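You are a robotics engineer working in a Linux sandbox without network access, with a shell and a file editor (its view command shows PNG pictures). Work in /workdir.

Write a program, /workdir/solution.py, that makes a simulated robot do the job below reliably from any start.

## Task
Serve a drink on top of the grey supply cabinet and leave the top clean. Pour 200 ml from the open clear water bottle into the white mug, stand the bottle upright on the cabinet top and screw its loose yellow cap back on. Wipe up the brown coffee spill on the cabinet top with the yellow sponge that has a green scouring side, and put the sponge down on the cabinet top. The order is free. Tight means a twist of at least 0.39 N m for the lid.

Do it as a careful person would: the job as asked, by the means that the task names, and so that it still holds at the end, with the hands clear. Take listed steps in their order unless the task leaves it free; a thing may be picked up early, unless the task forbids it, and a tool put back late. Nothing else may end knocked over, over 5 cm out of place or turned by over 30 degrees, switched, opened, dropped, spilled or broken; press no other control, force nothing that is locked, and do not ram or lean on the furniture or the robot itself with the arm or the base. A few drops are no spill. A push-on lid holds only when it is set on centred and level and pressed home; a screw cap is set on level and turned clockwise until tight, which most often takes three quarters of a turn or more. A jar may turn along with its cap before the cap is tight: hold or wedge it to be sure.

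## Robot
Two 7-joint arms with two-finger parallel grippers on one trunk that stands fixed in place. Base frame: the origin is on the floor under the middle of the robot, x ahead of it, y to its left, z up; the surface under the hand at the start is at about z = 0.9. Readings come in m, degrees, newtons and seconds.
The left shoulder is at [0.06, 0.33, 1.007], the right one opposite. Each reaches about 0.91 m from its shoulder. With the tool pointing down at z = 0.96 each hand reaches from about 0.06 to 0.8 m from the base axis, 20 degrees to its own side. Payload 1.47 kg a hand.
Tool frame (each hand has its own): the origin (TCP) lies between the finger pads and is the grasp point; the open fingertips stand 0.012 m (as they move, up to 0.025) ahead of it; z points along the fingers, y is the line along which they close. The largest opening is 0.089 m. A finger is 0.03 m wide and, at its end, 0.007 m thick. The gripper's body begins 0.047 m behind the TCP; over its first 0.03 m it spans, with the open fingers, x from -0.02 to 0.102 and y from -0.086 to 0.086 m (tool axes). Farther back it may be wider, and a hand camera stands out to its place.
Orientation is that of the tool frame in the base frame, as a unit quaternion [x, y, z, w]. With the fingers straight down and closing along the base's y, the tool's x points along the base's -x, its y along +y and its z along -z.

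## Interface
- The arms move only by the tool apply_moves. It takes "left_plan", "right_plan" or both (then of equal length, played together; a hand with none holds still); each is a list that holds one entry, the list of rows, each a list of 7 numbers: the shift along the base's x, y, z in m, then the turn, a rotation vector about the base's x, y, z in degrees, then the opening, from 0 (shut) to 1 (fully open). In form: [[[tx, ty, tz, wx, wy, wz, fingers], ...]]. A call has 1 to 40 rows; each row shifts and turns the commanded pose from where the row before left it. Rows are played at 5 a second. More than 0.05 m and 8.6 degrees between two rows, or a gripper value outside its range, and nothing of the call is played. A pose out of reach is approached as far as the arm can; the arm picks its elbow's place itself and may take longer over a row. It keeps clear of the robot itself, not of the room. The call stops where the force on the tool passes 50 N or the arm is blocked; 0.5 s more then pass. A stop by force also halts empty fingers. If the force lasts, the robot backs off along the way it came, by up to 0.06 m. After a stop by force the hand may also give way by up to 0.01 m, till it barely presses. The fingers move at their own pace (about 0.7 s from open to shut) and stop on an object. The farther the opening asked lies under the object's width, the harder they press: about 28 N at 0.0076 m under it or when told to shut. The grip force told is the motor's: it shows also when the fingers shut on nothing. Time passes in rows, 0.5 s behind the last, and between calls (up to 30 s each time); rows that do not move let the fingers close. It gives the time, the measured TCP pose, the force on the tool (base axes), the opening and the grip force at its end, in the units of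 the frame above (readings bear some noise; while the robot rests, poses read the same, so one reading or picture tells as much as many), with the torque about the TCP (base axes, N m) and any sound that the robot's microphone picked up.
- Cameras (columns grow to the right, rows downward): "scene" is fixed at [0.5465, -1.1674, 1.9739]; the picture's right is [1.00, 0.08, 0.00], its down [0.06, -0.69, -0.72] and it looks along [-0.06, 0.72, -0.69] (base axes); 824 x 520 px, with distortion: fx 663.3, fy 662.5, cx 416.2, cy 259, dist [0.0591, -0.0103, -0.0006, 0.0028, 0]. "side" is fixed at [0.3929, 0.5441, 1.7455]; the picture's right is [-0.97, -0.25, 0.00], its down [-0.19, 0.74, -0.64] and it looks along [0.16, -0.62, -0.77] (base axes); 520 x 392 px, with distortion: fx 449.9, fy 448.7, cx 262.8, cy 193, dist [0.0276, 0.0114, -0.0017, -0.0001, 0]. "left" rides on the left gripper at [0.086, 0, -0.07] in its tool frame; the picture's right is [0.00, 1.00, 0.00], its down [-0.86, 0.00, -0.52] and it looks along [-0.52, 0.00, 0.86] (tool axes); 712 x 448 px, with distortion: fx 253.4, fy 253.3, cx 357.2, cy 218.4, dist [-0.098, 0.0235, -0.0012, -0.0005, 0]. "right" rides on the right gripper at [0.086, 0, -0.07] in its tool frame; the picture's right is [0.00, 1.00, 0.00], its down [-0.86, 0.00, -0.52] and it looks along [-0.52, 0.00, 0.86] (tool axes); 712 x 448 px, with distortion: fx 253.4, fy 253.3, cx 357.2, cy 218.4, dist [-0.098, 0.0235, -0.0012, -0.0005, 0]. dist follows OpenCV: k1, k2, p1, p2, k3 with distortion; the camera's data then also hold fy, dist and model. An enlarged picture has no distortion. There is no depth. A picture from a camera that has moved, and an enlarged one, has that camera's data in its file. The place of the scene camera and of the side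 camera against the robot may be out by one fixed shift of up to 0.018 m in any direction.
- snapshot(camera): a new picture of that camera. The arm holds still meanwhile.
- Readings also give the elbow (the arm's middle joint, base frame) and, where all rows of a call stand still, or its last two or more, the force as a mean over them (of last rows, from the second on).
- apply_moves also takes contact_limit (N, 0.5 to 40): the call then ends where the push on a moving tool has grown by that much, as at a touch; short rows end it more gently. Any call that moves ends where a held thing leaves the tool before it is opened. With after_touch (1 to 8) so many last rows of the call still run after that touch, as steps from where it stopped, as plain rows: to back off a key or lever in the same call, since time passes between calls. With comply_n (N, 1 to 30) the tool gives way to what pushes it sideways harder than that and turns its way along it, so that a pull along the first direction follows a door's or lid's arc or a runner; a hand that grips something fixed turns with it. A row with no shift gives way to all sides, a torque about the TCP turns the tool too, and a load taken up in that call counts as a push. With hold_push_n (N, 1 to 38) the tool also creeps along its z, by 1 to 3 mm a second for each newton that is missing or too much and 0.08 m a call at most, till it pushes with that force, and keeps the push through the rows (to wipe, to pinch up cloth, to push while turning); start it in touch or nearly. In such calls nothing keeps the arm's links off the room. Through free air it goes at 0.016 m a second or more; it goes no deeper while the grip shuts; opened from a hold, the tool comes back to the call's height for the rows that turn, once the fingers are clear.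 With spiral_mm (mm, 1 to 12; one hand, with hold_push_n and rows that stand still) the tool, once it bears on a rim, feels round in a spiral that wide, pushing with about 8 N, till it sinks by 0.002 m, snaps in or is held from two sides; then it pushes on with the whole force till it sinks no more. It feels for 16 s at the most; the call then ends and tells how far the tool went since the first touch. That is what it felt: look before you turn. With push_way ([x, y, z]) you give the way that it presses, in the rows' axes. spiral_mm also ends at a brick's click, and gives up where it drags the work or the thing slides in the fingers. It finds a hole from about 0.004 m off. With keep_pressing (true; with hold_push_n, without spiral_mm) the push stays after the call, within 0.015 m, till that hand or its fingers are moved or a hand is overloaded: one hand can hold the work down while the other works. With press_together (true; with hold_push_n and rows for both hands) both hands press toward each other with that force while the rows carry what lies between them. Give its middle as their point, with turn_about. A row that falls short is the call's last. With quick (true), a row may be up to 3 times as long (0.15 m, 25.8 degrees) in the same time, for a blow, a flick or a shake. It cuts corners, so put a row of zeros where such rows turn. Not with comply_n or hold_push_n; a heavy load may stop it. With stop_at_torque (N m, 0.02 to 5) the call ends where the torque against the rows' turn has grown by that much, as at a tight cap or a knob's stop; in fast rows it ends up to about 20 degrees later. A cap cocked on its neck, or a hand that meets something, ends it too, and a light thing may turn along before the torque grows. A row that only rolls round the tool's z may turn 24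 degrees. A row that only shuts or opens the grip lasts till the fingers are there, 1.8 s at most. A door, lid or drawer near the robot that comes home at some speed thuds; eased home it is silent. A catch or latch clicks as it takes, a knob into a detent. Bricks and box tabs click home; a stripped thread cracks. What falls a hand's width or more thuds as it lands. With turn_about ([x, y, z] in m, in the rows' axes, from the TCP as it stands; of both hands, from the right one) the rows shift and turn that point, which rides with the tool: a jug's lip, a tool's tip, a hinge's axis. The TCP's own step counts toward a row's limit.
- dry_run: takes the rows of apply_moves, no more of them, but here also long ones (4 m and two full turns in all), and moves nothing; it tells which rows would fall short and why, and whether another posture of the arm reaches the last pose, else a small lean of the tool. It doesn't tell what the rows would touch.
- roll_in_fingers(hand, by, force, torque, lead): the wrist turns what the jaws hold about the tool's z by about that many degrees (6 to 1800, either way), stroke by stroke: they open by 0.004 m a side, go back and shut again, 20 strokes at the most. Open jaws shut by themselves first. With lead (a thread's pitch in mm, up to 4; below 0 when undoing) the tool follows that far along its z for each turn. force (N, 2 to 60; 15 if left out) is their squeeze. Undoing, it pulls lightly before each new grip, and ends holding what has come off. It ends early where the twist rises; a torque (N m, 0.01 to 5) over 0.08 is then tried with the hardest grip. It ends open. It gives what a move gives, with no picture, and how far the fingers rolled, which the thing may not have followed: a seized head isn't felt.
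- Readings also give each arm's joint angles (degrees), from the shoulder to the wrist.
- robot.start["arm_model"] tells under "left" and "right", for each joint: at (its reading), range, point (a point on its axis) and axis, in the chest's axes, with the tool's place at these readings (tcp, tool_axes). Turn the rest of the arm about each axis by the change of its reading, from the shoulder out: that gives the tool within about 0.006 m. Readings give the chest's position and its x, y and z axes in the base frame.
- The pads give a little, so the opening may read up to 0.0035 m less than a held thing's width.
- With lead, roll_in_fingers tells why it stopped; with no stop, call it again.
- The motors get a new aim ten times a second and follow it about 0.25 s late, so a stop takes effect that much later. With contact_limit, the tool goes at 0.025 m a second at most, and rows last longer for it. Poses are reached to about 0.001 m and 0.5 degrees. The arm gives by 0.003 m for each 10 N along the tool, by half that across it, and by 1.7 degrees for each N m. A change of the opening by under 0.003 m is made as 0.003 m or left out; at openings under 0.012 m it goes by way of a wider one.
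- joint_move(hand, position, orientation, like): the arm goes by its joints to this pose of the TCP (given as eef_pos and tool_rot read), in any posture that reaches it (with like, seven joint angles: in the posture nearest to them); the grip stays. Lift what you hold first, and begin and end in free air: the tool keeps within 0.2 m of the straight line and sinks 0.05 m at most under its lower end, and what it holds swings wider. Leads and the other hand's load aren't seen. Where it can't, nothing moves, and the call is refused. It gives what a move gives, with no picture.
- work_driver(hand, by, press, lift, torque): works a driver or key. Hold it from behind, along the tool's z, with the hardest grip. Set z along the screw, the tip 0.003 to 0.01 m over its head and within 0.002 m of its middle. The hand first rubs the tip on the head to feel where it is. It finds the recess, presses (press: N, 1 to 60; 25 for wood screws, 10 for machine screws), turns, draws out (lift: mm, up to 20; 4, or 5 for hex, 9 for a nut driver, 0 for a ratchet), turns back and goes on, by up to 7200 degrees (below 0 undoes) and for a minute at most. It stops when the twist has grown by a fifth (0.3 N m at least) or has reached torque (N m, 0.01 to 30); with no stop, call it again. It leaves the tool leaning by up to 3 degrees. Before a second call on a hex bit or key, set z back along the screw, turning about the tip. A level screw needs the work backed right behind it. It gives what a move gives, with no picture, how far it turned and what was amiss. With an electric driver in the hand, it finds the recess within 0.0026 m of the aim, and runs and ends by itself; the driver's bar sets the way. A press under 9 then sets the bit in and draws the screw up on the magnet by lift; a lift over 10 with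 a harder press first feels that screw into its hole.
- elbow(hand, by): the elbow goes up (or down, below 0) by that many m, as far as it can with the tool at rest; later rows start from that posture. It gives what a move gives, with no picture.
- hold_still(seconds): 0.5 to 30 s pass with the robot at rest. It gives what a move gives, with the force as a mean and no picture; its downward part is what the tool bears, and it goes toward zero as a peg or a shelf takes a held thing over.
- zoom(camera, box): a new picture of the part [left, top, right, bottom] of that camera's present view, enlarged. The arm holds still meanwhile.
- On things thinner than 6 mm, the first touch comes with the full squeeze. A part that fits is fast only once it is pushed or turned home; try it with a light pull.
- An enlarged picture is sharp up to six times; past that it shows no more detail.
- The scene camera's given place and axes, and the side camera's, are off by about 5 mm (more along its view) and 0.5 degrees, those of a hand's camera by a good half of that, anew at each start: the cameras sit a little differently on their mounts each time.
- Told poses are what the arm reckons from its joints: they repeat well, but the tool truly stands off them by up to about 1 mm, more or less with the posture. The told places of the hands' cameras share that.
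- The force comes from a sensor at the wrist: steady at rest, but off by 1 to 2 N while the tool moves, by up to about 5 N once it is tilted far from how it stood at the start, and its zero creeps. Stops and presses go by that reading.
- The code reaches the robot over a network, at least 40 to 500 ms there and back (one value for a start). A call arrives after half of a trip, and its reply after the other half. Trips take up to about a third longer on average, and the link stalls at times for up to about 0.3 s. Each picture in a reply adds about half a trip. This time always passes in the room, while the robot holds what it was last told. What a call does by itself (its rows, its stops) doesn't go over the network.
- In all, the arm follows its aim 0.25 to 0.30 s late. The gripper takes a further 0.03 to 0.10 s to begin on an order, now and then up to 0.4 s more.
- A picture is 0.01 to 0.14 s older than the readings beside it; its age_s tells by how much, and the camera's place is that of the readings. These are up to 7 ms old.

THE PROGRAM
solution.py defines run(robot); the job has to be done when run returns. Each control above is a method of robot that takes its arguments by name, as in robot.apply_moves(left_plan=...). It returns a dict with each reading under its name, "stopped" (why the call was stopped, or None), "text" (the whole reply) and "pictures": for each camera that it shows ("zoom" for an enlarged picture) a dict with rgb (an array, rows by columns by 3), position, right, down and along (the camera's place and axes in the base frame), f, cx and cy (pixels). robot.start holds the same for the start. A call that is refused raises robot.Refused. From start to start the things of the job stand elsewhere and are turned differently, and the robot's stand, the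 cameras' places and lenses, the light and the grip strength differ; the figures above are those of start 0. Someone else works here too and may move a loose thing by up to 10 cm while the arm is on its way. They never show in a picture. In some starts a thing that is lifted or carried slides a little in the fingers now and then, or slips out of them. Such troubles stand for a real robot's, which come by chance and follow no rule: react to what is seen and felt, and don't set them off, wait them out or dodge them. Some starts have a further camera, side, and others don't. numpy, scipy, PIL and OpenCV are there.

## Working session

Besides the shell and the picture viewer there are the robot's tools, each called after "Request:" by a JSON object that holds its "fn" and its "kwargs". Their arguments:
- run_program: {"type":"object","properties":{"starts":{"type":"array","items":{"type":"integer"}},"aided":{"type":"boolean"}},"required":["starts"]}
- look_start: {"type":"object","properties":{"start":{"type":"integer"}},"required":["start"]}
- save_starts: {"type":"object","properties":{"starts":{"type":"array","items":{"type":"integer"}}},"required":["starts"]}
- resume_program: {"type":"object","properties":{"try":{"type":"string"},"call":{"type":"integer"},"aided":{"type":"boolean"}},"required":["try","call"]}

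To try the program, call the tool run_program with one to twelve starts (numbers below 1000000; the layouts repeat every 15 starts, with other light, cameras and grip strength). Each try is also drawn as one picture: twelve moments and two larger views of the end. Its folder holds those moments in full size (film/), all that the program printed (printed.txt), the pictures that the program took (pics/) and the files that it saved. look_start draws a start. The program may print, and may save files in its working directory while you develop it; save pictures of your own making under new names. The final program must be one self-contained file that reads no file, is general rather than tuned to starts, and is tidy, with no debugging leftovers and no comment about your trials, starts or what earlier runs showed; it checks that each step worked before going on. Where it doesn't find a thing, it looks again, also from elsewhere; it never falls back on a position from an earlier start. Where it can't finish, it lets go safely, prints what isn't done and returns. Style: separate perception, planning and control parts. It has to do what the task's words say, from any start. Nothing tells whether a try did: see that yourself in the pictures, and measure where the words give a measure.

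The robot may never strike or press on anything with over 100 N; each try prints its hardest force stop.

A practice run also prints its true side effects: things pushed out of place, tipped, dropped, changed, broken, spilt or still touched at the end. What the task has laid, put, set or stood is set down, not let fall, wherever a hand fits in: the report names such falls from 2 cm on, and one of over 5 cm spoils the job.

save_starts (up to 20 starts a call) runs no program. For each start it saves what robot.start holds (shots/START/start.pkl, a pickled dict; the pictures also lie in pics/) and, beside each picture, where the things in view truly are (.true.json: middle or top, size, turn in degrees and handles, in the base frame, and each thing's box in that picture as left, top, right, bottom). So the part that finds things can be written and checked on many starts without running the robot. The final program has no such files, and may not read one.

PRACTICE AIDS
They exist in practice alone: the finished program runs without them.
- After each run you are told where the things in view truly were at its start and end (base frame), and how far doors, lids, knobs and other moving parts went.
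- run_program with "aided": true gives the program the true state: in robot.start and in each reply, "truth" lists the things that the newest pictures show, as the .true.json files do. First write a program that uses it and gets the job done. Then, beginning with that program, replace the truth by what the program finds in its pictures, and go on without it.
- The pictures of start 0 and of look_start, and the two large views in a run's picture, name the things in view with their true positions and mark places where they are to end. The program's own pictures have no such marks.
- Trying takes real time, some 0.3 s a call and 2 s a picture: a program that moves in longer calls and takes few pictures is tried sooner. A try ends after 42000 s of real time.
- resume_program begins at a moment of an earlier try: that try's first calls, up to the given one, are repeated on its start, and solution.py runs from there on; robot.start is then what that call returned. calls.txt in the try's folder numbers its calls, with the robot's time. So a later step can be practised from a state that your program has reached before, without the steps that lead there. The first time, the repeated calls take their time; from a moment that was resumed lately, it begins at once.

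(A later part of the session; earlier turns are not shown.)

```bash
cd /workdir && cat dev/src/c_planning.py
```

```text
# ======================================================================================================
# Planning
# ======================================================================================================

CAP_GRIP_HEIGHT = 0.0275
CAP_HOVER = 0.045
LIP_SETBACK = 0.015
GRIP_OPENING = {"sponge": 0.45, "cap": 0.0, "bottle": 0.645}
HELD_WIDTH = {"sponge": 0.046, "cap": 0.0315, "bottle": 0.058}
RELEASE_OPENING = {"sponge": 0.8, "cap": 0.55, "bottle": 1.0}


@dataclass
class Plan:
    """Tool poses to pass through, the first of them in free air, and what was chosen along with them."""
    way: np.ndarray
    choice: dict


def lip_height(tilt):
    """The lowest height over the top for the bottle's lip that keeps the bottle off the mug and the top."""
    tilt = np.radians(tilt)[..., None]
    along = np.linspace(0, BOTTLE_HEIGHT, 72)
    bulge, back = np.maximum(np.interp(along, *BOTTLE_PROFILE), 0.0165) - BOTTLE_MOUTH, along - BOTTLE_HEIGHT
    ahead, up = bulge * np.cos(tilt) + back * np.sin(tilt), back * np.cos(tilt) - bulge * np.sin(tilt)
    margin = 0.012 + 0.025 * np.cos(tilt) ** 2
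    beyond = np.maximum(LIP_SETBACK - ahead - MUG_OUTER - margin, 0)
    return np.max(np.maximum(MUG_HEIGHT + margin - 1.5 * beyond, 0.04) - up, -1)


def pouring_pose(mug, grip, tilt, azimuth, spin, lift):
    """The tool pose that tilts the bottle toward the azimuth with its lip over the mug, short of the middle."""
    lip = mug * (X + Y) - LIP_SETBACK * heading(azimuth) + vectors(0, 0, TOP + lift + lip_height(tilt))
    bottle = shift(lip) @ turn(Z, azimuth) @ turn(Y, tilt) @ shift([-BOTTLE_MOUTH, 0, -BOTTLE_HEIGHT]) @ turn(Z, spin)
    return bottle @ inverse(grip)


def capping_pose(bottle, azimuth, over_rim):
    return hand_pose(bottle + (BOTTLE_HEIGHT + CAP_GRIP_HEIGHT + over_rim) * Z, azimuth)


class Planner:
    """Proposes ways for the hands that the arms can follow and that keep clear of everything known."""

    TRAVEL_GAP = 0.025

    def __init__(self, scene, hands):
        self.scene, self.hands = scene, hands
        self.random = np.random.default_rng(0)

    def gaps(self, name, spheres, skip=()):
        """The least room around each set of spheres. Besides things, "top" and "arm" may be skipped."""
        points = spheres[..., :3]
        room = np.minimum(self.scene.distance(points, skip), self.scene.room_distance(points))
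        if "top" not in skip:
            room = np.minimum(room, points[..., 2] - TOP)
        if "arm" not in skip:
            others = self.hands[OTHER[name]].spheres()
            for group in (others[others[:, 3] < 0.025], others[others[:, 3] >= 0.025]):
                distance, index = cKDTree(group[:, :3]).query(points, distance_upper_bound=0.16)
                room = np.minimum(room, distance - np.r_[group[:, 3], 0][index])
        return (room - spheres[..., 3]).min(-1)

    def tool_gaps(self, name, poses, skip=(), **changes):
        """The least room around the hand and its load at these poses, with another width or load if given."""
        spheres = replace(self.hands[name], **changes).tool_spheres()
        flat = poses.reshape(-1, 4, 4)
        parts = [self.gaps(name, placed(flat[first:first + 2000], spheres), skip) for first in range(0, len(flat), 2000)]
        return np.concatenate(parts).reshape(poses.shape[:-2])

    def arm_gaps(self, name, ways, angles=None, skip=()):
        """The least room around the arm along each way, -1 where it cannot follow."""
        hand = self.hands[name]
        angles = hand.arm.reach(hand.pose, hand.angles, ways[:, 0]) if angles is None else angles
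        postures, follows = hand.arm.follow(ways, angles)
        gaps = self.gaps(name, hand.arm.spheres(postures.reshape(-1, 7)), skip).reshape(ways.shape[:2])
        return np.where(follows[:, None], gaps, -1)

    def ranked(self, name, ways, gaps, costs, enough, steps=3, skip=(), **choices):
        """The workable ones of these ways as plans: first those with enough room and a low cost."""
        def merit(index):
            return np.minimum(gaps[index] / enough, 1) - costs[index]

        gaps = np.array(gaps)
        order = np.flatnonzero((gaps > 0.001) & np.isfinite(costs))
        order = order[np.argsort(-merit(order))]
        for first in range(0, min(len(order), 1600), 200):
            batch = order[first:first + 200]
            dense = chain(list(np.swapaxes(ways[batch], 0, 1)), steps)
            gaps[batch] = np.minimum(gaps[batch], self.arm_gaps(name, dense, skip=skip).min(1))
            batch = batch[gaps[batch] > 0.001]
            batch = batch[np.argsort(-merit(batch))]
            for index in np.r_[batch[:2], batch[3:len(batch):max(len(batch) // 5, 1)]]:
                yield Plan(ways[index], {key: values[index] for key, values in choices.items()})

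    def route(self, name, goal):
        """Tool poses that lead from where the hand is to the goal, or None."""
        hand = self.hands[name]
        ends = self.tool_gaps(name, np.array([hand.pose, goal]))
        for count in (0, 40, 120):
            corners = [hand.pose[None], *self.detours(hand, goal, count), goal[None]]
            ways = chain(corners, 10 if count else 24)
            wanted = np.minimum(ends[0] + 0.05 * length(origin(ways) - origin(hand.pose)),
                                ends[1] + 0.05 * length(origin(ways) - origin(goal)))
            wanted = np.minimum(wanted - 0.003, self.TRAVEL_GAP * (0.5 if count > 100 else 1))
            clear = np.flatnonzero(np.all(self.tool_gaps(name, ways) >= wanted, 1))
            if len(clear):
                clear = clear[self.arm_gaps(name, ways[clear], hand.angles).min(1) > 0.004]
            if len(clear):
                effort = length(np.diff(origin(ways), axis=1)) + 0.002 * length(rotation_between(ways[:, :-1], ways[:, 1:]))
                best = clear[np.argmin(effort.sum(1)[clear])]
                return [poses[best] for poses in corners[1:-1]] + [goal]
        return None

    def detours(self, hand, goal, count):
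        """Two sets of random poses, above the start and above the goal, for ways that the straight one won't do."""
        if not count:
            return []
        uniform = functools.partial(self.random.uniform, size=count)
        height = uniform(min(hand.pose[2, 3], goal[2, 3]), TOP + 0.45)
        whole_turn = self.random.choice([0, 0, 0, 360, -360], count)
        stages = []
        for end, share in ((hand.pose, uniform(0, 0.4)), (goal, uniform(0.6, 1))):
            poses = turn(Z, whole_turn * share) @ between(hand.pose, goal, share)
            inward = (hand.arm.shoulder - origin(end)) * uniform(0, 0.25)[:, None]
            aside = vectors(uniform(-0.1, 0.05), uniform(-0.12, 0.12), 0)
            poses[:, :3, 3] = origin(end) + (inward + aside) * np.minimum(uniform(0, 1.5), 1)[:, None]
            poses[:, 0, 3] = np.maximum(poses[:, 0, 3], min(end[0, 3], 0.27))
            poses[:, 2, 3] = np.maximum(height + uniform(-0.04, 0.04), end[2, 3] - 0.1)
            stages.append(poses)
        return stages

    def grasps(self, name, thing):
        """Ways from a hover to a grasp of the thing."""
        pose = self.scene.things[thing]
        if thing == "sponge":
            azimuth, lean, offset, opening = combinations((0, 180), (0, 15, -15, 30, -30), np.arange(-2, 3) / 100, (1, 0.9, 0.82))
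            grasp = pose @ hand_pose(vectors(offset, 0, SPONGE_SIZE[2] + 0.001), azimuth, 90 + lean)
            hover = grasp @ shift(-0.1 * Z)
            costs = np.abs(lean) / 120 + 8 * np.abs(offset) + 0.8 * (1 - opening)
        elif thing == "cap":
            azimuth, opening = combinations(np.arange(0, 360, 15), (0.6, 0.5))
            grasp = hand_pose(origin(pose) + CAP_GRIP_HEIGHT * Z, azimuth)
            hover = raised(grasp, CAP_HOVER + 0.022)
            costs = 2 * (0.6 - opening) + length(rotation_between(self.hands[name].pose, grasp)) / 1000
        else:
            azimuth, pitch, height, slope, opening = combinations(np.arange(-10, 155, 5), (0, 10, 20), (0.114, 0.122),
                                                                  (0, 30, 60), (1, 0.9))
            grasp = hand_pose(origin(pose) + vectors(0, 0, height), azimuth, pitch)
            hover = shift(0.1 * (vectors(0, 0, np.sin(np.radians(slope))) - np.cos(np.radians(slope))[:, None] * heading(azimuth))) @ grasp
            natural = bearing(origin(pose) - self.hands[name].arm.shoulder) + 40
            costs = np.abs(azimuth - natural) / 400 + pitch / 70 + 6 * (height - 0.114) + slope / 600 + 1.5 * (1 - opening)
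        approach, gaps = chain([hover, grasp], 4), np.zeros(len(grasp))
        for value in np.unique(opening):
            gaps[opening == value] = self.tool_gaps(name, approach[opening == value], (thing, "top"), width=value * OPEN).min(1)
        ways = np.stack([hover, grasp, raised(grasp, 0.04)], 1)
        return self.ranked(name, ways, gaps, costs, 0.018, skip=(thing,), opening=opening)

    def placings(self, name, wish):
        """Ways to set the load down and draw back. wish gives the cost of places; infinity rules one out."""
        hand, scene = self.hands[name], self.scene
        reach = {"sponge": 0.056, "bottle": 0.035, "cap": 0.02}[hand.load]
        x, y = combinations(*(np.arange(low + reach + 0.015, high - reach - 0.015, 0.015) for low, high in zip(scene.low, scene.high)))
        places = vectors(x, y, TOP)
        covered = np.r_[scene.cloth, scene.spill, [[9, 9, 9]]]
        free = (cKDTree(covered).query(places)[0] > reach + 0.005) & (scene.distance(places + 0.01 * Z) > reach + 0.005)
        costs = np.where(free, wish(places), np.inf)
        best = np.argsort(costs)[:min(60, np.isfinite(costs).sum())]
        if not len(best):
            return iter(())
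        yaw = bearing((hand.pose @ hand.grip)[:3, 0])
        best, swing = combinations(best, np.arange(-75, 76, 15))
        down = standing(x[best], y[best], yaw + swing) @ inverse(hand.grip)
        hover, away = raised(down, 0.04), down @ shift(-0.09 * Z)
        gaps = np.minimum(self.tool_gaps(name, chain([hover, down], 1), ("top",)).min(1),
                          self.tool_gaps(name, chain([down, away], 2), ("top",), load=None,
                                         width=RELEASE_OPENING[hand.load] * OPEN).min(1))
        return self.ranked(name, np.stack([hover, down, away], 1), gaps, costs[best] + np.abs(swing) / 500, 0.03)

    def capping_costs(self, places):
        """How ill these places suit the bottle while the left hand screws the cap on and the right one holds it."""
        span = length((places - self.hands["left"].arm.shoulder)[..., :2])
        stretch = length((places - self.hands["right"].arm.shoulder)[..., :2])
        ring = circle(0.115, 12) + (BOTTLE_HEIGHT + 0.09) * Z
        around = (self.scene.distance(places[..., None, :] + ring, ("bottle",)).min(-1) > 0.04) & (self.scene.room_distance(places) > 0.13)
        crowding = ramp(self.scene.distance(places + 0.01 * Z, ("bottle",)), 0.1, 0.04)
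        if "cap" in self.scene.things:
            crowding = crowding + 2 * ramp(length(places - origin(self.scene.things["cap"])), 0.14, 0.08)
        return np.where(around & (span < 0.555) & (stretch > 0.36), crowding + ramp(span, 0.48, 0.68) + ramp(stretch, 0.5, 0.2), np.inf)

    def wipes(self, name, patch):
        """Ways round the four corners between which the held sponge covers the patch, stroking along two sides."""
        yaw, crosswise, short = combinations(np.arange(0, 360, 15), (0, 1), (0, 0.008, 0.016))
        along, across = heading(yaw + 90 - 90 * crosswise), heading(yaw + 90 * crosswise)
        middle = patch.mean(0)
        lengthwise, sideways = (patch - middle) @ along.T, (patch - middle) @ across.T
        first, last = lengthwise.min(0) + short, lengthwise.max(0) - short
        spare = np.maximum(0.03 - (last - first), 0) / 2
        inset = np.minimum(np.where(crosswise, SPONGE_SIZE[1], SPONGE_SIZE[0]) / 2 - 0.013 + short / 2, np.ptp(sideways, axis=0) / 2)
        lanes = sideways.min(0) + inset, sideways.max(0) - inset
        corners = [middle + end[:, None] * along + lane[:, None] * across for end, lane in
                   ((first - spare, lanes[0]), (last + spare, lanes[0]), (last + spare, lanes[1]), (first - spare, lanes[1]))]
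        poses = [standing(corner[:, 0], corner[:, 1], yaw) @ inverse(self.hands[name].grip) for corner in corners]
        poses = [raised(poses[0], 0.04)] + poses
        gaps = self.tool_gaps(name, chain(poses + poses[1:2], 3), ("top",)).min(1)
        costs = 12 * short + 0.2 * crosswise + length(rotation_between(self.hands[name].pose, poses[0])) / 900
        return self.ranked(name, np.stack(poses, 1), gaps, costs, 0.018)

    def pours(self, name, last_tilt):
        """Ways that tilt the held bottle over the mug, from upright to the last tilt."""
        hand, mug = self.hands[name], origin(self.scene.things["mug"])
        azimuth, spin, lift = combinations(np.arange(-30, 180, 10), (0, 25, -25, 50, -50), (0, 0.01, 0.02))
        tilts = np.linspace(0, last_tilt, 12)
        ways = pouring_pose(mug, hand.grip, tilts, azimuth[:, None], spin[:, None], lift[:, None])
        others = self.tool_gaps(name, ways, ("mug", "arm")).min(1)
        gaps = np.minimum(others, 3 * self.tool_gaps(name, ways, ("arm",)).min(1))
        costs = np.abs(azimuth + spin - bearing(mug - hand.arm.shoulder) - 35) / 300 + np.abs(spin) / 150 + 15 * lift
        return self.ranked(name, ways, gaps, costs, 0.025, 1, ("arm",), azimuth=azimuth, spin=spin, lift=lift)

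    def watches(self, name, busy):
        """Poses from which this hand's camera sees the mug's far inner wall past the spheres of the busy arm."""
        hand, mug = self.hands[name], origin(self.scene.things["mug"])
        azimuth, elevation, distance = combinations(np.arange(60, 241, 15), (42, 50, 58, 66), (0.22, 0.28, 0.34, 0.4, 0.47))
        target = mug + (MUG_HEIGHT - 0.02) * Z
        eyes = target + distance[:, None] * (np.cos(np.radians(elevation))[:, None] * heading(azimuth)
                                             + vectors(0, 0, np.sin(np.radians(elevation))))
        poses = hand_pose(eyes, azimuth, 180 - elevation - CAMERA_TILT) @ shift(-CAMERA_PLACE)
        wall = MUG_INNER * heading(azimuth[:, None] + np.linspace(130, 230, 9)) + mug + 0.058 * Z
        marks = np.concatenate([wall, np.broadcast_to(circle(MUG_INNER, 12) + mug + MUG_HEIGHT * Z, (len(eyes), 12, 3))], 1)
        sights = eyes[:, None] - marks
        offsets = busy[-1][:, :3] - marks[:, :, None]
        ahead = np.clip(np.sum(offsets * sights[:, :, None], -1) / length(sights)[..., None] ** 2, 0, 1)
        blocked = np.any(length(offsets - ahead[..., None] * sights[:, :, None]) < busy[-1][:, 3] + 0.003, -1)
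        blocked |= self.scene.hides(eyes[:, None], marks, ("mug",))
        hidden = np.maximum(blocked[:, :9].mean(1), blocked[:, 9:].mean(1))
        tool, others = placed(poses, hand.tool_spheres()), np.concatenate(busy)
        apart = (cKDTree(others[:, :3]).query(tool[..., :3])[0] - tool[..., 3]).min(1) - others[:, 3].max()
        gaps = np.minimum(self.tool_gaps(name, poses), apart)
        costs = np.where(hidden < 0.5, 1.5 * hidden + distance + np.abs(elevation - 56) / 100, np.inf)
        return self.ranked(name, poses[:, None], gaps - 0.015, costs, 0.03)

    def swept(self, name, way):
        """The spheres of an arm, from where it stands, at each pose of a way."""
        hand = self.hands[name]
        postures = hand.arm.follow(way[None], hand.angles)[0][0]
        return [replace(hand, pose=pose, angles=angles).spheres() for pose, angles in zip(way, postures)]
```

```bash
cd /workdir && cat dev/src/d_control.py
```

```text
# ======================================================================================================
# Control
# ======================================================================================================

class Body:
    """The robot's calls, and the state of its hands as the last reply told it."""

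    def __init__(self, robot):
        self.robot = robot
        chest = np.array(robot.start["chest position"])
        self.hands = {name: Hand(Arm(robot.start["arm_model"][name], chest)) for name in HANDS}
        self.openings = dict.fromkeys(HANDS, 1.0)
        self.gains = {name: white_balance(robot.start["pictures"][name]["rgb"]) for name in HANDS}
        self.lenses = {name: View(robot.start["pictures"][name], 1.0, np.zeros((0, 4))) for name in HANDS}
        self.time = 0.0
        self.read(robot.start)

    def read(self, reply):
        for name, hand in self.hands.items():
            if f"{name}_eef_pos" in reply:
                hand.pose = shift(reply[f"{name}_eef_pos"])
                hand.pose[:3, :3] = Rotation.from_quat(reply[f"{name}_tool_rot"]).as_matrix()
                hand.angles = np.radians(reply[f"{name}_joint angles"])
                hand.width, hand.squeeze = min(reply[f"{name}_gripper_width"], OPEN), reply[f"{name}_gripper_force"]
        self.time = reply.get("t", self.time)
        return reply

    def call(self, control, **arguments):
        try:
            return self.read(getattr(self.robot, control)(**arguments))
        except self.robot.Refused as refusal:
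            raise Trouble(f"{control} was refused: {refusal}") from refusal

    def rows(self, name, poses, step, swing):
        rows = []
        for start, goal in zip([self.hands[name].pose, *poses], poses):
            change = np.r_[origin(goal) - origin(start), rotation_between(start, goal)]
            count = max(1, int(np.ceil(max(length(change[:3]) / step, length(change[3:]) / swing))))
            rows += [[*(change / count).tolist(), float(self.openings[name])]] * count
        return rows

    def play(self, name, rows, **options):
        """Plays rows and returns why they were stopped, or None."""
        hand = self.hands[name]
        for first in range(0, len(rows), 40):
            stopped = self.call("apply_moves", **{f"{name}_plan": [rows[first:first + 40]]}, **options)["stopped"]
            if hand.load and not self.holds(name, hand.load):
                lost, hand.load = hand.load, None
                raise Trouble(f"the {lost} slipped out of the {name} hand")
            if stopped:
                return stopped
        return None

    def move(self, name, *poses, step=0.04, swing=8.0, **options):
        """Moves through the poses, by at most this step and swing a row, and makes sure of the arrival."""
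        stopped = self.play(name, self.rows(name, poses, step, swing), **options)
        pose = self.hands[name].pose
        if stopped or length(origin(pose) - origin(poses[-1])) > 0.008 or length(rotation_between(pose, poses[-1])) > 4:
            raise Trouble(f"the {name} hand did not arrive: {stopped or 'it is out of reach'}")

    def lower(self, name, pose, past, force):
        """Goes down to the pose, or that far past it, until it touches. Returns its height over the pose then."""
        stopped = self.play(name, self.rows(name, [raised(pose, -past)], 0.003, 2.0), contact_limit=force)
        return self.hands[name].pose[2, 3] - pose[2, 3] if stopped else -np.inf

    def set_opening(self, name, opening):
        if opening != self.openings[name]:
            self.openings[name] = opening
            self.play(name, [[0.0] * 6 + [float(opening)]] * 2)

    def grip(self, name, thing):
        """Closes the fingers. On the soft bottle a first, light squeeze tells how far they may go."""
        self.set_opening(name, GRIP_OPENING[thing])
        if thing == "bottle" and self.holds(name, thing):
            depth = (BOTTLE_FIRST_TOUCH - GRIP_OPENING[thing] * OPEN) * BOTTLE_SQUEEZE / self.hands[name].squeeze
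            self.set_opening(name, (BOTTLE_FIRST_TOUCH - np.clip(depth, 0.0085, 0.013)) / OPEN)
        return self.holds(name, thing)

    def holds(self, name, thing):
        hand = self.hands[name]
        return hand.squeeze > 2 and abs(hand.width - HELD_WIDTH[thing]) < 0.25 * HELD_WIDTH[thing]

    def can_pass(self, name, poses):
        rows = self.rows(name, poses, 0.1, 20.0)
        rows = rows if len(rows) <= 40 else self.rows(name, poses, 1.0, 180.0)
        return "every row is in reach" in self.call("dry_run", **{f"{name}_plan": [rows]})["text"]

    def weigh(self, name):
        """The grams that pull down on the tool at rest."""
        return -self.call("hold_still", seconds=1.5)[f"{name}_mean force"][2] / 0.00981

    def roll(self, name, angle):
        """Turns the cap between the fingers by up to that angle. Returns how far, and the twist that ended it."""
        torque = 1.45 * CAP_TORQUE
        reply = self.call("roll_in_fingers", hand=name, by=angle, force=20, torque=torque if angle > 0 else 2 * torque,
                          lead=float(np.sign(angle)) * CAP_PITCH_MM)
        self.openings[name] = 0.0 if self.holds(name, "cap") else self.hands[name].width / OPEN
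        stopped = reply["stopped"] or ""
        slipping = re.search(r"about ([\d.]+) N m", stopped)
        return reply["fingers rolled"], torque if "torque asked for" in stopped else float(slipping[1]) if slipping else 0.0

    def wait(self, seconds):
        self.call("hold_still", seconds=seconds)

    def view(self, name, picture):
        return View(picture, self.gains[name], np.concatenate([hand.spheres() for hand in self.hands.values()]))

    def look(self, name):
        return self.view(name, self.call("snapshot", camera=name)["pictures"][name])

    def zoom(self, name, point, size):
        """An enlarged view of a region of that size around the point."""
        lens = self.lenses[name]
        camera = self.hands[name].pose @ shift(CAMERA_PLACE) @ turn(Y, -CAMERA_TILT) @ turn(Z, 90)
        local = transform(inverse(camera), point + size / 2 * np.r_[np.eye(3), -np.eye(3)])
        pixels = lens.distort(np.clip(local[:, :2] / np.maximum(local[:, 2:], 0.01), -lens.span, lens.span))
        low, high = np.clip(pixels.min(0), 0, lens.size - 24), np.clip(pixels.max(0), 24, lens.size)
        box = [int(value) for value in (*low, *np.maximum(high, low + 24))]
        return self.view(name, self.call("zoom", camera=name, box=box)["pictures"]["zoom"])


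class Handling:
    """Looking, travelling, picking up and setting down: the skills that the steps of the job share."""

    SIDES = {"left": 1, "right": -1}

    def __init__(self, robot):
        self.body = Body(robot)
        self.hands = self.body.hands
        self.scene = self.planner = self.grid = None
        self.bias = dict.fromkeys(HANDS, np.zeros(3))
        self.false_alarms = []
        self.marks = {}
        self.tare = 0.0

    # Looking

    def lookout(self, name):
        return hand_pose([0.35, 0.18 * self.SIDES[name], TOP + 0.38], 180)

    def parking(self, name):
        return hand_pose([0.3, 0.34 * self.SIDES[name], TOP + 0.38], 180)

    def begin(self):
        """Brings the hands to their lookouts, high over everything, and maps the cabinet top from there."""
        for name in HANDS:
            self.body.move(name, self.lookout(name))
        views = [self.body.look(name) for name in HANDS]
        self.scene = Scene(*find_cabinet(views))
        self.planner = Planner(self.scene, self.hands)
        self.grid = Grid(self.scene.low - 0.01, self.scene.high + 0.01)
        self.survey(FINDERS, views)

    def find_all(self, views):
        loads = [hand.load for hand in self.hands.values()]
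        found = {thing: finder(views, self.grid) for thing, finder in FINDERS.items() if thing not in loads}
        return {thing: pose for thing, pose in found.items() if pose is not None}

    def survey(self, wanted=(), views=None):
        """Finds the things anew, from more and more places until all that are wanted or known have shown."""
        free = [name for name in HANDS if not self.hands[name].load]
        if views is None:
            for name in free:
                self.travel(name, self.lookout(name))
            views = [self.body.look(name) for name in HANDS]
        wanted = set(wanted) | self.scene.things.keys()
        found = self.find_all(views)
        middle = np.clip((self.scene.low[1] + self.scene.high[1]) / 2 + 0.12, -0.1, 0.1)
        for name, x, y, pitch in (("right", 0.43, middle - 0.08, 105), ("left", 0.43, middle + 0.1, 105),
                                  ("right", 0.32, middle - 0.26, 90), ("left", 0.32, middle + 0.36, 90)):
            if name in free and not wanted <= found.keys():
                if OTHER[name] in free:
                    self.travel(OTHER[name], self.parking(OTHER[name]))
                self.travel(name, hand_pose([x, y, TOP + 0.36], 180, pitch))
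                views.append(self.body.look(name))
                found = self.find_all(views)
        self.scene.things.update(found)
        self.scene.cloth = find_patch(views, self.grid, "blue", 2e-3)
        self.scene.spill = find_patch(views, self.grid, "brown", 5e-5)
        return found

    def require(self, *things):
        missing = set(things) - self.survey(things).keys()
        if missing:
            raise Trouble("could not find the " + " or the ".join(sorted(missing)))

    def make_sure_nothing_moved(self):
        """Looks from where the hands are. A thing that shows elsewhere than known calls for a new survey."""
        views = [self.body.look(name) for name in HANDS]
        for thing, pose in self.find_all(views).items():
            known = self.scene.things.get(thing, pose)
            doubted = any(name == thing and length(place - origin(pose)) < 0.02 for name, place in self.false_alarms)
            if length(origin(pose) - origin(known)) > (0.045 if thing == "sprayer" else 0.018) and not doubted:
                self.false_alarms.append((thing, origin(pose)))
                raise Trouble(f"the {thing} is not where it was")
        return views

    def sight_from_above(self, name, thing, known, slack=0.025):
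        """The foot of the cap or the bottle under this hand, corrected for how its camera sits; or None."""
        view = self.body.zoom(name, origin(known) + BANDS[thing][1] * Z, 0.075)
        foot = measure_from_above(view, thing, known, slack)
        return None if foot is None else foot - self.hands[name].pose[:3, :3] @ self.bias[name]

    def zoom_on_ring(self, name, bottle):
        return self.body.zoom(name, transform(bottle, BANDS["bottle"][1] * Z[None])[0], 0.07)

    def sight_from_side(self, name, slack=0.03):
        """The foot of the bottle that stands before the open fingers or between them, or None."""
        known = self.scene.things["bottle"]
        view = self.zoom_on_ring(name, known)
        foot = measure_from_side(view, known, slack)
        return None if foot is None else reconcile(origin(known), foot, view.place)

    def read_level(self, name, least, most):
        """The millilitres in the mug before this hand's camera, or None if no water line shows within the bounds."""
        mug = self.scene.things["mug"]
        view = self.body.zoom(name, origin(mug) + MUG_HEIGHT * Z, 0.12)
        foot = measure_mug(view, mug)
        if foot is None or length((foot - origin(mug))[:2]) > 0.014:
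            raise Trouble("the mug is not where it was")
        return measure_serving(view, foot, least, most)

    # Moving

    def pace(self, name):
        return {"step": 0.025, "swing": 5.0} if self.hands[name].load == "bottle" else {}

    def start_on(self, name, plans, purpose):
        """Travels to the start of the first of these plans that the arm can carry out, and returns that plan."""
        for plan in itertools.islice(plans, 14):
            width = self.hands[name].width
            self.hands[name].width = plan.choice.get("opening", width / OPEN) * OPEN
            route = self.planner.route(name, plan.way[0])
            self.hands[name].width = width
            if route and self.body.can_pass(name, route + list(plan.way[1:])):
                self.body.openings[name] = plan.choice.get("opening", self.body.openings[name])
                for pose in route:
                    self.body.move(name, pose, **self.pace(name))
                return plan
        raise Trouble(f"the {name} hand has no way to {purpose}")

    def travel(self, name, goal):
        pose = self.hands[name].pose
        if length(origin(pose) - origin(goal)) > 0.004 or length(rotation_between(pose, goal)) > 2:
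            self.start_on(name, [Plan(goal[None], {})] * 3, "where it should go")

    def park(self, name):
        self.travel(name, self.parking(name))

    # Picking up and setting down

    def grasp(self, name, thing):
        """Closes the hand on a thing, after a last look at it from close by."""
        hand = self.hands[name]
        plan = self.start_on(name, self.planner.grasps(name, thing), f"the {thing}")
        views = self.make_sure_nothing_moved()
        known = self.scene.things[thing]
        seen = self.refine(name, thing, views[HANDS.index(name)])
        self.scene.things[thing] = seen
        hover, goal = (seen @ inverse(known) @ pose for pose in plan.way[:2])
        self.body.move(name, hover)
        self.body.move(name, goal, step=0.01, contact_limit=8)
        if thing == "bottle":
            foot = self.sight_from_side(name, 0.022)
            if foot is None or length(foot - origin(seen)) > 0.006:
                self.body.move(name, hover, step=0.02)
                raise Trouble("the bottle is not between the fingers")
            seen = standing(*foot[:2], bearing(goal[:3, 0] + goal[:3, 2]))
            self.tare = self.body.weigh(name)
        if not self.body.grip(name, thing):
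            self.body.set_opening(name, plan.choice["opening"])
            self.body.move(name, hover, step=0.02)
            raise Trouble(f"the {name} hand did not get hold of the {thing}")
        grip = inverse(hand.pose) @ seen
        grip[1, 3] = 0.0
        hand.load, hand.grip = thing, grip
        del self.scene.things[thing]
        self.marks[name] = self.load_mark(name)

    def refine(self, name, thing, view):
        """The pose of the thing as the hovering hand sees it."""
        known = self.scene.things[thing]
        if thing == "sponge":
            seen = find_sponge([view], Grid(origin(known) - 0.09, origin(known) + 0.09, 0.001))
            seen = seen if seen is None or seen[:3, 0] @ known[:3, 0] > 0 else seen @ turn(Z, 180)
        else:
            foot = self.sight_from_above(name, thing, known) if thing == "cap" else self.sight_from_side(name)
            seen = None if foot is None else standing(*foot[:2])
        if seen is None or length(origin(seen) - origin(known)) > 0.025 or seen[:3, 0] @ known[:3, 0] < 0.97:
            raise Trouble(f"the {thing} is not under the {name} hand")
        return seen

    def load_mark(self, name):
        """A point of the load that the hand's camera can measure, in the tool frame; None if it doesn't show."""
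        hand = self.hands[name]
        pose = hand.pose @ hand.grip
        if hand.load == "bottle":
            foot = measure_from_side(self.zoom_on_ring(name, pose), pose, 0.04)
            return None if foot is None else transform(inverse(hand.pose), foot[None])[0]
        edge = measure_held_cap(self.body.zoom(name, origin(pose), 0.07), pose) if hand.load == "cap" else None
        return None if edge is None else origin(hand.grip) + edge * X

    def follow_slip(self, name):
        """Corrects the grip by how far the load has slid in the fingers, and returns that distance."""
        hand, before = self.hands[name], self.marks[name]
        now = self.load_mark(name)
        if before is None or now is None:
            return 0.0 if before is None else np.inf
        if length(now - before) > 0.0015:
            hand.grip, self.marks[name] = shift(now - before) @ hand.grip, now
        return length(now - before)

    def pick_up(self, name, thing):
        self.grasp(name, thing)
        self.body.move(name, raised(self.hands[name].pose, 0.04), step=0.01)

    def set_down(self, name, wish):
        """Stands the load on a free place of the top, lets go and draws back."""
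        hand = self.hands[name]
        thing = hand.load
        for attempt in range(3):
            plan = self.start_on(name, self.planner.placings(name, wish), f"a place for the {thing}")
            try:
                self.make_sure_nothing_moved()
                break
            except Trouble:
                self.survey()
        self.body.move(name, raised(plan.way[1], 0.025), step=0.01)
        if not np.isfinite(self.body.lower(name, plan.way[1], 0.012, 3.5)):
            raise Trouble(f"the {thing} did not touch the top")
        self.let_go(name)

    def let_go(self, name):
        hand = self.hands[name]
        pose, thing = hand.pose @ hand.grip, hand.load
        self.scene.things[thing] = standing(*origin(pose)[:2], bearing(pose[:3, 0]) * (thing == "sponge"))
        hand.load = None
        self.body.set_opening(name, RELEASE_OPENING[thing])
        self.body.move(name, hand.pose @ shift(-0.09 * Z), step=0.015)

    def relocate(self, name, thing, wish):
        self.park(OTHER[name])
        self.pick_up(name, thing)
        self.set_down(name, wish)


class Pouring:
    """One hand tilts the bottle over the mug, while the other hand's camera reads the level."""

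    def __init__(self, handling, water, name, watcher):
        self.handling, self.body, self.water = handling, handling.body, water
        self.name, self.watcher = name, watcher
        self.tilt, self.last_tilt = 0.0, water.tilt_for(3, SERVING - water.served + 50)
        self.plan = None

    def carry_out(self):
        handling, planner, water = self.handling, self.handling.planner, self.water
        self.plan = handling.start_on(self.name, planner.pours(self.name, self.last_tilt), "the mug")
        watches = planner.watches(self.watcher, planner.swept(self.name, self.plan.way[:-1]))
        handling.start_on(self.watcher, watches, "a view into the mug")
        handling.make_sure_nothing_moved()
        try:
            for _ in range(3):
                self.tilt_to(max(water.tilt_for(0, -50) - 5, 45), 4.0)
                water.served = handling.read_level(self.watcher, water.served - 60, water.served + 40) or water.served
                if water.served > SERVING - SERVING_SLACK / 2:
                    break
                self.follow_slip()
                self.tilt_to(max(water.tilt_for(0, -25), 50), 1.5)
                self.stream()
        finally:
            if handling.hands[self.name].load:
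                self.tilt_to(0.0, 4.0)

    def stream(self):
        """Keeps up a steady stream that thins as the mug fills, and returns when what is under way will do."""
        water, clock, least = self.water, self.body.time, self.water.served - 10
        for _ in range(40):
            missing = SERVING - water.served
            if missing < 0.5 + 1.8 * water.flow(self.tilt):
                break
            flow, before = np.clip(missing / 6, 2.0, 10.0), self.tilt
            self.tilt_to(min(water.tilt_for(flow, 2 * flow), self.tilt + 3, self.last_tilt), 0.6)
            water.run(np.r_[np.linspace(before, self.tilt, 6), [self.tilt] * 3], self.body.time - clock)
            clock = self.body.time
            level = self.handling.read_level(self.watcher, least, water.served + 50)
            if level is not None:
                water.correct(level)
                least = level - 15
            self.follow_slip()

    def tilt_to(self, goal, swing):
        tilts = np.linspace(self.tilt, goal, int(abs(goal - self.tilt) / swing) + 2)[1:]
        mug, grip = origin(self.handling.scene.things["mug"]), self.handling.hands[self.name].grip
        self.tilt = goal
        self.body.move(self.name, *pouring_pose(mug, grip, tilts, **self.plan.choice), step=0.03)

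    def follow_slip(self):
        self.handling.follow_slip(self.name)
        if abs(self.handling.hands[self.name].grip[2, 3]) > 0.012:
            raise Trouble("the bottle has slid to the fingertips")
```

```bash
cd /workdir && cat dev/src/e_job.py; cat dev/trace.py; cat dev/t10.py; cat dev/ed.py; cat dev/keep.sh; cat dev/show.py; cat dev/build.py; cat dev/util.py; cat dev/t7.py
```

```text
# ======================================================================================================
# The job
# ======================================================================================================

class Job(Handling):
    """The three steps. Each can be begun again after a trouble, and checks its own result."""

    ATTEMPTS = 6

    def __init__(self, robot):
        super().__init__(robot)
        self.water = Water()
        self.wiped = None
        self.cap_on, self.turned = False, 0.0

    def carry_out(self):
        """Does the steps, and returns what is left undone."""
        self.begin()
        undone = []
        for step, purpose in ((self.wipe_up, "wiping up the spill"), (self.serve, "pouring 200 ml"),
                              (self.close_bottle, "screwing the cap on")):
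            for _ in range(self.ATTEMPTS):
                try:
                    step()
                    break
                except Trouble as trouble:
                    print(f"Trouble in {purpose}: {trouble}.")
                    self.free_hands()
            else:
                undone.append(purpose)
        for name in HANDS:
            self.park(name)
        return undone

    def free_hands(self):
        """Sets down whatever is held and opens the fingers."""
        for name in HANDS:
            hand = self.hands[name]
            try:
                if hand.load:
                    foot = origin(hand.pose @ hand.grip)
                    if foot[2] < TOP + 0.004:
                        self.let_go(name)
                    else:
                        self.set_down(name, lambda places: 3 * length(places - foot))
                self.park(name)
                self.body.set_opening(name, 1.0)
            except Trouble as trouble:
                print(f"Trouble in freeing the {name} hand: {trouble}.")

    # Wiping

    def wipe_up(self):
        self.require("sponge")
        if self.wiped is None:
            if not len(self.scene.spill):
                raise Trouble("could not find the spill")
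            self.wiped = self.scene.spill
        patch = self.wiped
        for _ in range(3):
            self.clear_around(patch)
            self.park("right")
            place = origin(self.scene.things["sponge"])
            self.pick_up("left", "sponge")
            self.scrub("left", patch)
            self.scene.spill = self.wiped
            self.set_down("left", lambda places: 4 * length(places - place))
            patch = self.remaining_film()
            if not len(patch):
                self.scene.spill = patch
                return
        raise Trouble("the top is still stained")

    def clear_around(self, patch):
        """Moves the bottle and the cap aside if they stand where the wiping hand has to be."""
        nearness = cKDTree(patch)
        for name, thing, room in (("right", "bottle", 0.095), ("right", "cap", 0.05)):
            place = origin(self.scene.things[thing]) if thing in self.scene.things else None
            if place is not None and nearness.query(place)[0] < room:
                self.relocate(name, thing, lambda places: 2 * length(places - place)
                              + 2 * ramp(nearness.query(places)[0], room + 0.04, room))

    def scrub(self, name, patch):
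        plan = self.start_on(name, self.planner.wipes(name, patch), "the spill")
        self.make_sure_nothing_moved()
        start = plan.way[1]
        self.body.move(name, raised(start, 0.02), step=0.01)
        if not np.isfinite(self.body.lower(name, start, 0.012, 3)):
            raise Trouble("the sponge did not touch the top")
        sunk = self.hands[name].pose[2, 3] - start[2, 3]
        corners = [raised(plan.way[index], sunk) for index in (2, 1, 2, 3, 4, 3, 4, 1) * 2]
        rows = self.body.rows(name, corners, 0.012, 2.0)
        stopped = self.body.play(name, rows, hold_push_n=6, push_way=[0, 0, -1])
        self.body.move(name, raised(self.hands[name].pose, 0.045), step=0.015)
        if stopped:
            raise Trouble(f"the wiping was stopped: {stopped}")

    def remaining_film(self):
        middle, views = self.wiped.mean(0), []
        for name, aside in (("left", 0.02), ("right", -0.04), ("left", 0.12)):
            self.park(OTHER[name])
            self.travel(name, hand_pose([middle[0], middle[1] + aside, TOP + 0.33], 180))
            views.append(self.body.zoom(name, middle, 0.2))
            film = find_film(views, self.scene, self.wiped)
            if film is not None:
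                return film
        raise Trouble("could not see the wiped place")

    # Pouring

    def serve(self):
        if self.water.served < SERVING - SERVING_SLACK:
            self.require("bottle", "mug")
            self.park("left")
            self.pick_up("right", "bottle")
            self.water.kept = self.body.weigh("right") - self.tare - BOTTLE_GRAMS
            Pouring(self, self.water, "right", "left").carry_out()
            self.park("left")
            self.set_down("right", self.planner.capping_costs)
        self.check_serving("left")

    def check_serving(self, name):
        self.require("mug")
        self.park(OTHER[name])
        views = self.planner.watches(name, [self.hands[OTHER[name]].spheres()])
        for _ in range(3):
            self.start_on(name, views, "a view into the mug")
            level = self.read_level(name, 40, 300)
            if level is not None:
                self.water.served = level
                break
        if level is None or level < SERVING - SERVING_SLACK:
            raise Trouble("the water in the mug does not show" if level is None else f"the mug holds only {level:.0f} ml")

    # Capping

    def close_bottle(self):
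        self.require("bottle", *(() if self.cap_on else ("cap",)))
        self.cap_on = "cap" not in self.scene.things
        if not np.isfinite(self.planner.capping_costs(origin(self.scene.things["bottle"]))):
            self.relocate("right", "bottle", self.planner.capping_costs)
        self.park("right")
        self.calibrate_over_neck("left")
        if not self.cap_on:
            self.pick_up("left", "cap")
        self.travel("left", self.over_neck("left", origin(self.scene.things["bottle"]), CAP_HOVER))
        self.grasp("right", "bottle")
        if self.cap_on:
            self.body.set_opening("left", 0.6)
            self.body.move("left", self.rim_pose("left", "right", CAP_SEAT - BOTTLE_HEIGHT), step=0.005, contact_limit=5)
        else:
            self.set_cap_on("left", "right")
        self.screw_tight("left", "right")

    def over_neck(self, name, bottle, over_rim, yaw=-60):
        return capping_pose(bottle, bearing(bottle - self.hands[name].arm.shoulder) + yaw, over_rim)

    def calibrate_over_neck(self, name):
        """Measures the neck from opposite sides: the mean is its place, half the difference the camera's bias."""
        bottle, feet = origin(self.scene.things["bottle"]), []
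        self.bias[name] = np.zeros(3)
        for yaws in ((-120,), (-30, 60)):
            for yaw in yaws:
                self.travel(name, self.over_neck(name, bottle, CAP_HOVER, yaw))
            feet.append(self.sight_from_above(name, "bottle", self.scene.things["bottle"]))
            if feet[-1] is None:
                raise Trouble("the bottle is not under the hand")
        bias = self.hands[name].pose[:3, :3].T @ (feet[1] - feet[0]) / 2
        if length(bias) > 0.01:
            raise Trouble("the bottle is not where it was")
        self.bias[name] = bias
        self.scene.things["bottle"] = standing(*np.mean(feet, 0)[:2])

    def rim_pose(self, name, holder, over_rim):
        """The pose that has the cap that high over the rim of the held bottle, as the capping hand sees it."""
        hand, holding = self.hands[name], self.hands[holder]
        bottle = standing(*origin(holding.pose @ holding.grip)[:2])
        foot = self.sight_from_above(name, "bottle", bottle, 0.012)
        if foot is None:
            raise Trouble("the neck does not show under the hand")
        offset = hand.pose[:3, :3] @ origin(hand.grip) * (X + Y) if hand.load else 0
        return self.over_neck(name, foot - offset, over_rim)

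    def set_cap_on(self, name, holder):
        """Lowers the cap until it touches; how low it comes tells whether it has gone over the neck."""
        hand = self.hands[name]
        if self.follow_slip(name) > 0.0015:
            raise Trouble("the cap has slid in the fingers")
        rim = self.rim_pose(name, holder, 0.0)
        self.body.move(name, raised(rim, 0.008), step=0.01)
        self.body.move(name, raised(rim, 0.005), step=0.002)
        height = self.body.lower(name, rim, 0.012, 4)
        if height > -0.004:
            self.body.play(name, [[0.0] * 7] * 5, hold_push_n=6, spiral_mm=5)
            height = hand.pose[2, 3] - rim[2, 3]
        if not -0.012 < height < -0.004:
            self.body.move(name, raised(rim, CAP_HOVER), step=0.01)
            raise Trouble("the cap did not go over the neck")
        hand.load, self.cap_on, self.turned = None, True, 0.0

    def screw_tight(self, name, holder):
        hand, holding = self.hands[name], self.hands[holder]
        for _ in range(2):
            angle, twist = self.body.roll(name, 720)
            self.turned += angle
            if twist > 1.2 * CAP_TORQUE:
                break
        if twist and self.turned < 100:
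            self.body.roll(name, -540)
            if self.body.holds(name, "cap"):
                hand.load, self.cap_on = "cap", False
            self.body.move(name, raised(hand.pose, CAP_HOVER), step=0.005)
            raise Trouble("the cap jammed before it was screwed down")
        self.body.set_opening(name, 0.6)
        self.body.move(name, raised(hand.pose, CAP_HOVER), step=0.01)
        bottle = holding.pose @ holding.grip
        closure = measure_closure(self.zoom_on_ring(holder, raised(bottle, 0.012)), bottle)
        if twist < CAP_TORQUE or abs(closure - (CAP_SEAT + CAP_HEIGHT - BANDS["bottle"][1])) > 0.003:
            raise Trouble("the cap is not tight on the neck")
        self.park(name)
        self.let_go(holder)


def run(robot):
    try:
        undone = Job(robot).carry_out()
    except Trouble as trouble:
        undone = [f"the rest of the job ({trouble})"]
    print("Not done: " + ", ".join(undone) + "." if undone else "The job is done.")
import os as _os, time as _time
np.set_printoptions(precision=4, suppress=True, linewidth=200)
_LOG = open("trace.txt", "w")
_T = {"t": 0.0, "truth": {}, "n": 0}
def _log(*a):
    print(f"[{_T['n']} {_T['t']:.0f}s]", *a, file=_LOG); _LOG.flush()
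_call = Body.call
def _traced_call(self, control, **k):
    try:
        r = _call(self, control, **k)
    except Trouble as e:
        _log("REFUSED", control, e); raise
    _T["n"] += 1; _T["t"] = r.get("t", _T["t"])
    for t in r.get("truth") or []: _T["truth"][t["name"]] = t
    if control == "dry_run":
        if "every row" not in r["text"]: _log("   dry_run:", r["text"][:300].replace("\n", " "))
    elif control in ("apply_moves", "roll_in_fingers"):
        n = k.get("hand") or ("left" if "left_plan" in k else "right"); h = self.hands[n]
        _log("    ", n[0], origin(h.pose), np.degrees(h.angles).round().astype(int), f"w{h.width:.4f}/{h.squeeze:.0f}", np.round(r[n + "_force"], 1), r["stopped"] or "", r.get("sound") or "")
    return r
Body.call = _traced_call
def _short(v):
    if isinstance(v, np.ndarray): return str(origin(v)) if v.shape == (4, 4) else (str(v) if v.size < 5 else f"<{len(v)}>")
    if isinstance(v, dict): return "{" + ", ".join(f"{k}:{_short(x)}" for k, x in v.items()) + "}"
    if isinstance(v, Plan): return _short(v.way[min(1, len(v.way) - 1)]) + _short(v.choice)
    if isinstance(v, float): return f"{v:.4f}"
    return str(v) if isinstance(v, (str, int, bool, type(None))) else "_"
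def _wrap(cls, name):
    f = getattr(cls, name)
    def g(self, *a, **k):
        _log(">", name, *[_short(x) for x in a])
        try:
            r = f(self, *a, **k)
        except Trouble as e:
            _log("!", name, e); raise
        if r is not None: _log("<", name, _short(r))
        return r
    setattr(cls, name, g)
for _n in ("survey", "make_sure_nothing_moved", "start_on", "grasp", "refine", "load_mark", "set_down", "let_go", "relocate", "sight_from_above", "sight_from_side", "read_level"): _wrap(Handling, _n)
for _n in ("wipe_up", "scrub", "remaining_film", "serve", "check_serving", "rim_pose", "close_bottle", "calibrate_over_neck", "set_cap_on", "screw_tight", "free_hands"): _wrap(Job, _n)
for _n in ("lower", "roll", "weigh"): _wrap(Body, _n)
_wrap(Pouring, "stream")
_pour = Pouring.carry_out; _tilt = Pouring.tilt_to
def _tilt_to(self, goal, swing):
    if self.tilt == 0: self.w0, self.s0, self.k0, self.t0 = self.body.weigh(self.name), self.water.served, self.water.kept, self.body.time
    _log(f"tilt {self.tilt:.1f}->{goal:.1f} served {self.water.served:.1f} total {self.water.served + self.water.kept:.0f} flow {self.water.flow(self.tilt):.1f}")
    _tilt(self, goal, swing)
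    if goal == 0: print(f"pour: level {self.water.served:.0f} weighed {self.s0 + self.w0 - self.body.weigh(self.name):.0f} total {self.k0 + self.s0:.0f}->{self.water.served + self.water.kept:.0f} {self.body.time - self.t0:.0f}s grip {self.handling.hands[self.name].squeeze}")
Pouring.tilt_to = _tilt_to
_closure = measure_closure
def measure_closure(*a):
    r = _closure(*a); print(f"closure {r*1e3:.1f}"); return r
_roll = Body.roll
def _rolled(self, *a):
    r = _roll(self, *a); print("roll", r); return r
Body.roll = _rolled
_check = Job.check_serving
def _checked(self, *a):
    _check(self, *a); print(f"checked {self.water.served:.0f}")
Job.check_serving = _checked
_print = print
def print(*a, **k):
    if "file" not in k: _log("PRINT", *a)
    _print(*a, **k)
from util import *
from show import pics_of
g=white_balance(loadpic('/workdir/data/021_start2/pics/000_right.png')['rgb'])
def grip(pitch=0,h=.114): return inverse(hand_pose([0,0,h],0,pitch))
def show(p,G=grip(),g=g):
    v=mkview(p,gains=g); T=tool_of(loadpic(p)); t=time.time(); b=measure_held_bottle(v,T@G)
    if b is None: return None
    d=inverse(T@G)@b; return ((transform(d,np.array([[0,0,.114]]))[0]-[0,0,.114])*1e3).round(1),round(rotation_between(np.eye(4),d)[1],1),round(time.time()-t,2),measure_cap_gap(v,b)
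for p in sorted(glob.glob('/workdir/data/023_start2/pics/*right.png')): print(p[-13:-10],*show(p),end=' | ')
print();print(show(glob.glob('/workdir/data/022_start2/pics/*zoom.png')[0]))
P=pics_of('021_start2')
for c in (116,173,189,233,318,334,338,341,536): print(c,show(P[c]))
for c in (57,73): print(c,show(P[c],grip(10,.122)))
P=pics_of('021_start0');g=white_balance(loadpic('/workdir/data/021_start0/pics/000_right.png')['rgb'])
for c in (74,90,94,97,100,103,106,109,450,459,503): print(c,*show(P[c],g=g),end=' | ')
def edit(p,*pairs):
    p=p if p.startswith('/') else '/workdir/dev/src/'+p; s=open(p).read()
    for a,b in pairs:
        if isinstance(a,tuple):
            i=s.index(a[0]); j=s.index(a[1],i+1) if a[1] else len(s); s=s[:i]+b+s[j:]
        else:
            assert s.count(a)==1,(s.count(a),a); s=s.replace(a,b)
    open(p,'w').write(s)
#!/bin/bash
# copy a run's pictures and logs to data/
for r in "$@"; do for d in runs/${r}*; do n=$(basename $d); mkdir -p data/$n; cp -r $d/pics $d/trace.txt $d/calls.txt data/$n/ 2>/dev/null; done; done
"""show.py run cols width call... : montage of the pictures taken at these calls"""
import sys,glob,os,cv2
sys.path.insert(0,'/workdir/dev')
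from mont import mont
def pics_of(run):
    d=[p for p in (f'/workdir/data/{run}',f'/workdir/runs/{run}') if os.path.isdir(p+'/pics')][0]
    calls=[int(l.split()[0]) for l in open(d+'/calls.txt') if 'zoom' in l or 'snapshot' in l]
    files=sorted((f for f in glob.glob(d+'/pics/*.png') if not os.path.basename(f).startswith('000_')),key=lambda f:int(os.path.basename(f).split('_')[0]))
    return dict(zip(calls[::-1],files[::-1]))
if __name__=='__main__':
    run,cols,w=sys.argv[1],int(sys.argv[2]),int(sys.argv[3]); ims=[]
    for c in sys.argv[4:]:
        if not c.isdigit(): run=c; continue
        i=cv2.imread(pics_of(run)[int(c)]); i=cv2.resize(i,(w,int(i.shape[0]*w/i.shape[1])),interpolation=cv2.INTER_AREA)
        cv2.putText(i,f'{run} {c}',(3,12),0,0.45,(0,255,255),1); ims.append(i)
    mont(ims,cols,'/workdir/view/a.png')
import glob,sys
src=''.join(open(f).read() for f in sorted(glob.glob('/workdir/dev/src/*.py'))).rstrip()+'\n'
open('/workdir/dev/prog.py','w').write(src)
if len(sys.argv)>1:
    extra=''.join('\n\n'+open(f).read() for f in sys.argv[1:] if f!='final')
    open('/workdir/solution.py','w').write(src+extra)
print(len(src.splitlines()),'lines')
import sys; sys.path.insert(0,'/workdir/dev')
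import numpy as np, cv2, glob, time, pickle
from prog import *
from base import load, loadpic
from mont import mont
np.set_printoptions(precision=4,suppress=True,linewidth=200)
def tool_of(pic):
    r,d,a=(np.array(pic[k]) for k in('right','down','along')); s,c=np.sin(np.radians(31.1)),np.cos(np.radians(31.1))
    T=np.eye(4); T[:3,1]=r; T[:3,0]=-c*d-s*a; T[:3,2]=-s*d+c*a; T[:3,3]=np.array(pic['position'])-T[:3,:3]@CAMERA_PLACE; return T
def mkview(png,width=OPEN,gains=None):
    pic=loadpic(png); return View(pic,white_balance(pic['rgb']) if gains is None else gains,placed(tool_of(pic),hand_spheres(width)))
def true_things(th):
    o={}
    if 'mug' in th: m=th['mug']; o['mug']=standing(*(np.array(m['centre'])-0.019*heading(m['yaw']))[:2],m['yaw'])
    for a,b in(('bottle','water bottle'),('cap','lid'),('sprayer','spray bottle')):
        if b in th: o[a]=standing(*th[b]['centre'][:2],th[b]['yaw'] if a=='sprayer' else 0)
    if 'sponge' in th:
        c=np.array(th['sponge']['corners']); e=max((c[1]-c[0],c[2]-c[1]),key=lambda e:length(e[:2])); o['sponge']=standing(*th['sponge']['centre'][:2],bearing(e))
    return o
from util import *
from show import pics_of
import re,sys
def level_calls(run):
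    out=[];mug=None
    for l in open(f'/workdir/data/{run}/trace.txt'):
        m=re.search(r'< survey \{mug:\[(.*?)\]',l)
        if m: mug=np.array(m[1].split(),float)
        m=re.match(r'\[(\d+) \S+ > read_level',l)
        if m: out.append((int(m[1])+1,mug))
    return out
if __name__=='__main__':
  for run in sys.argv[1:]:
    P=pics_of(run); g=white_balance(loadpic(f'/workdir/data/{run}/pics/000_left.png')['rgb'])
    for c,mug in level_calls(run):
        v=mkview(P[c],gains=g); guess=standing(*mug[:2])
        grid = Grid(origin(guess) - 0.065, origin(guess) + 0.065, 0.001)
        sc=rim_scores(grid, grid.maps([v], "light", MUG_HEIGHT)[0])
        f=measure_mug(v,guess)
        print(c,f'{np.nanmax(sc):.2f}',None if f is None else ((f-mug)*1e3).round(1),None if f is None else np.round(measure_serving(v,f,0,300) or -1),end=' | ')
    print()
```

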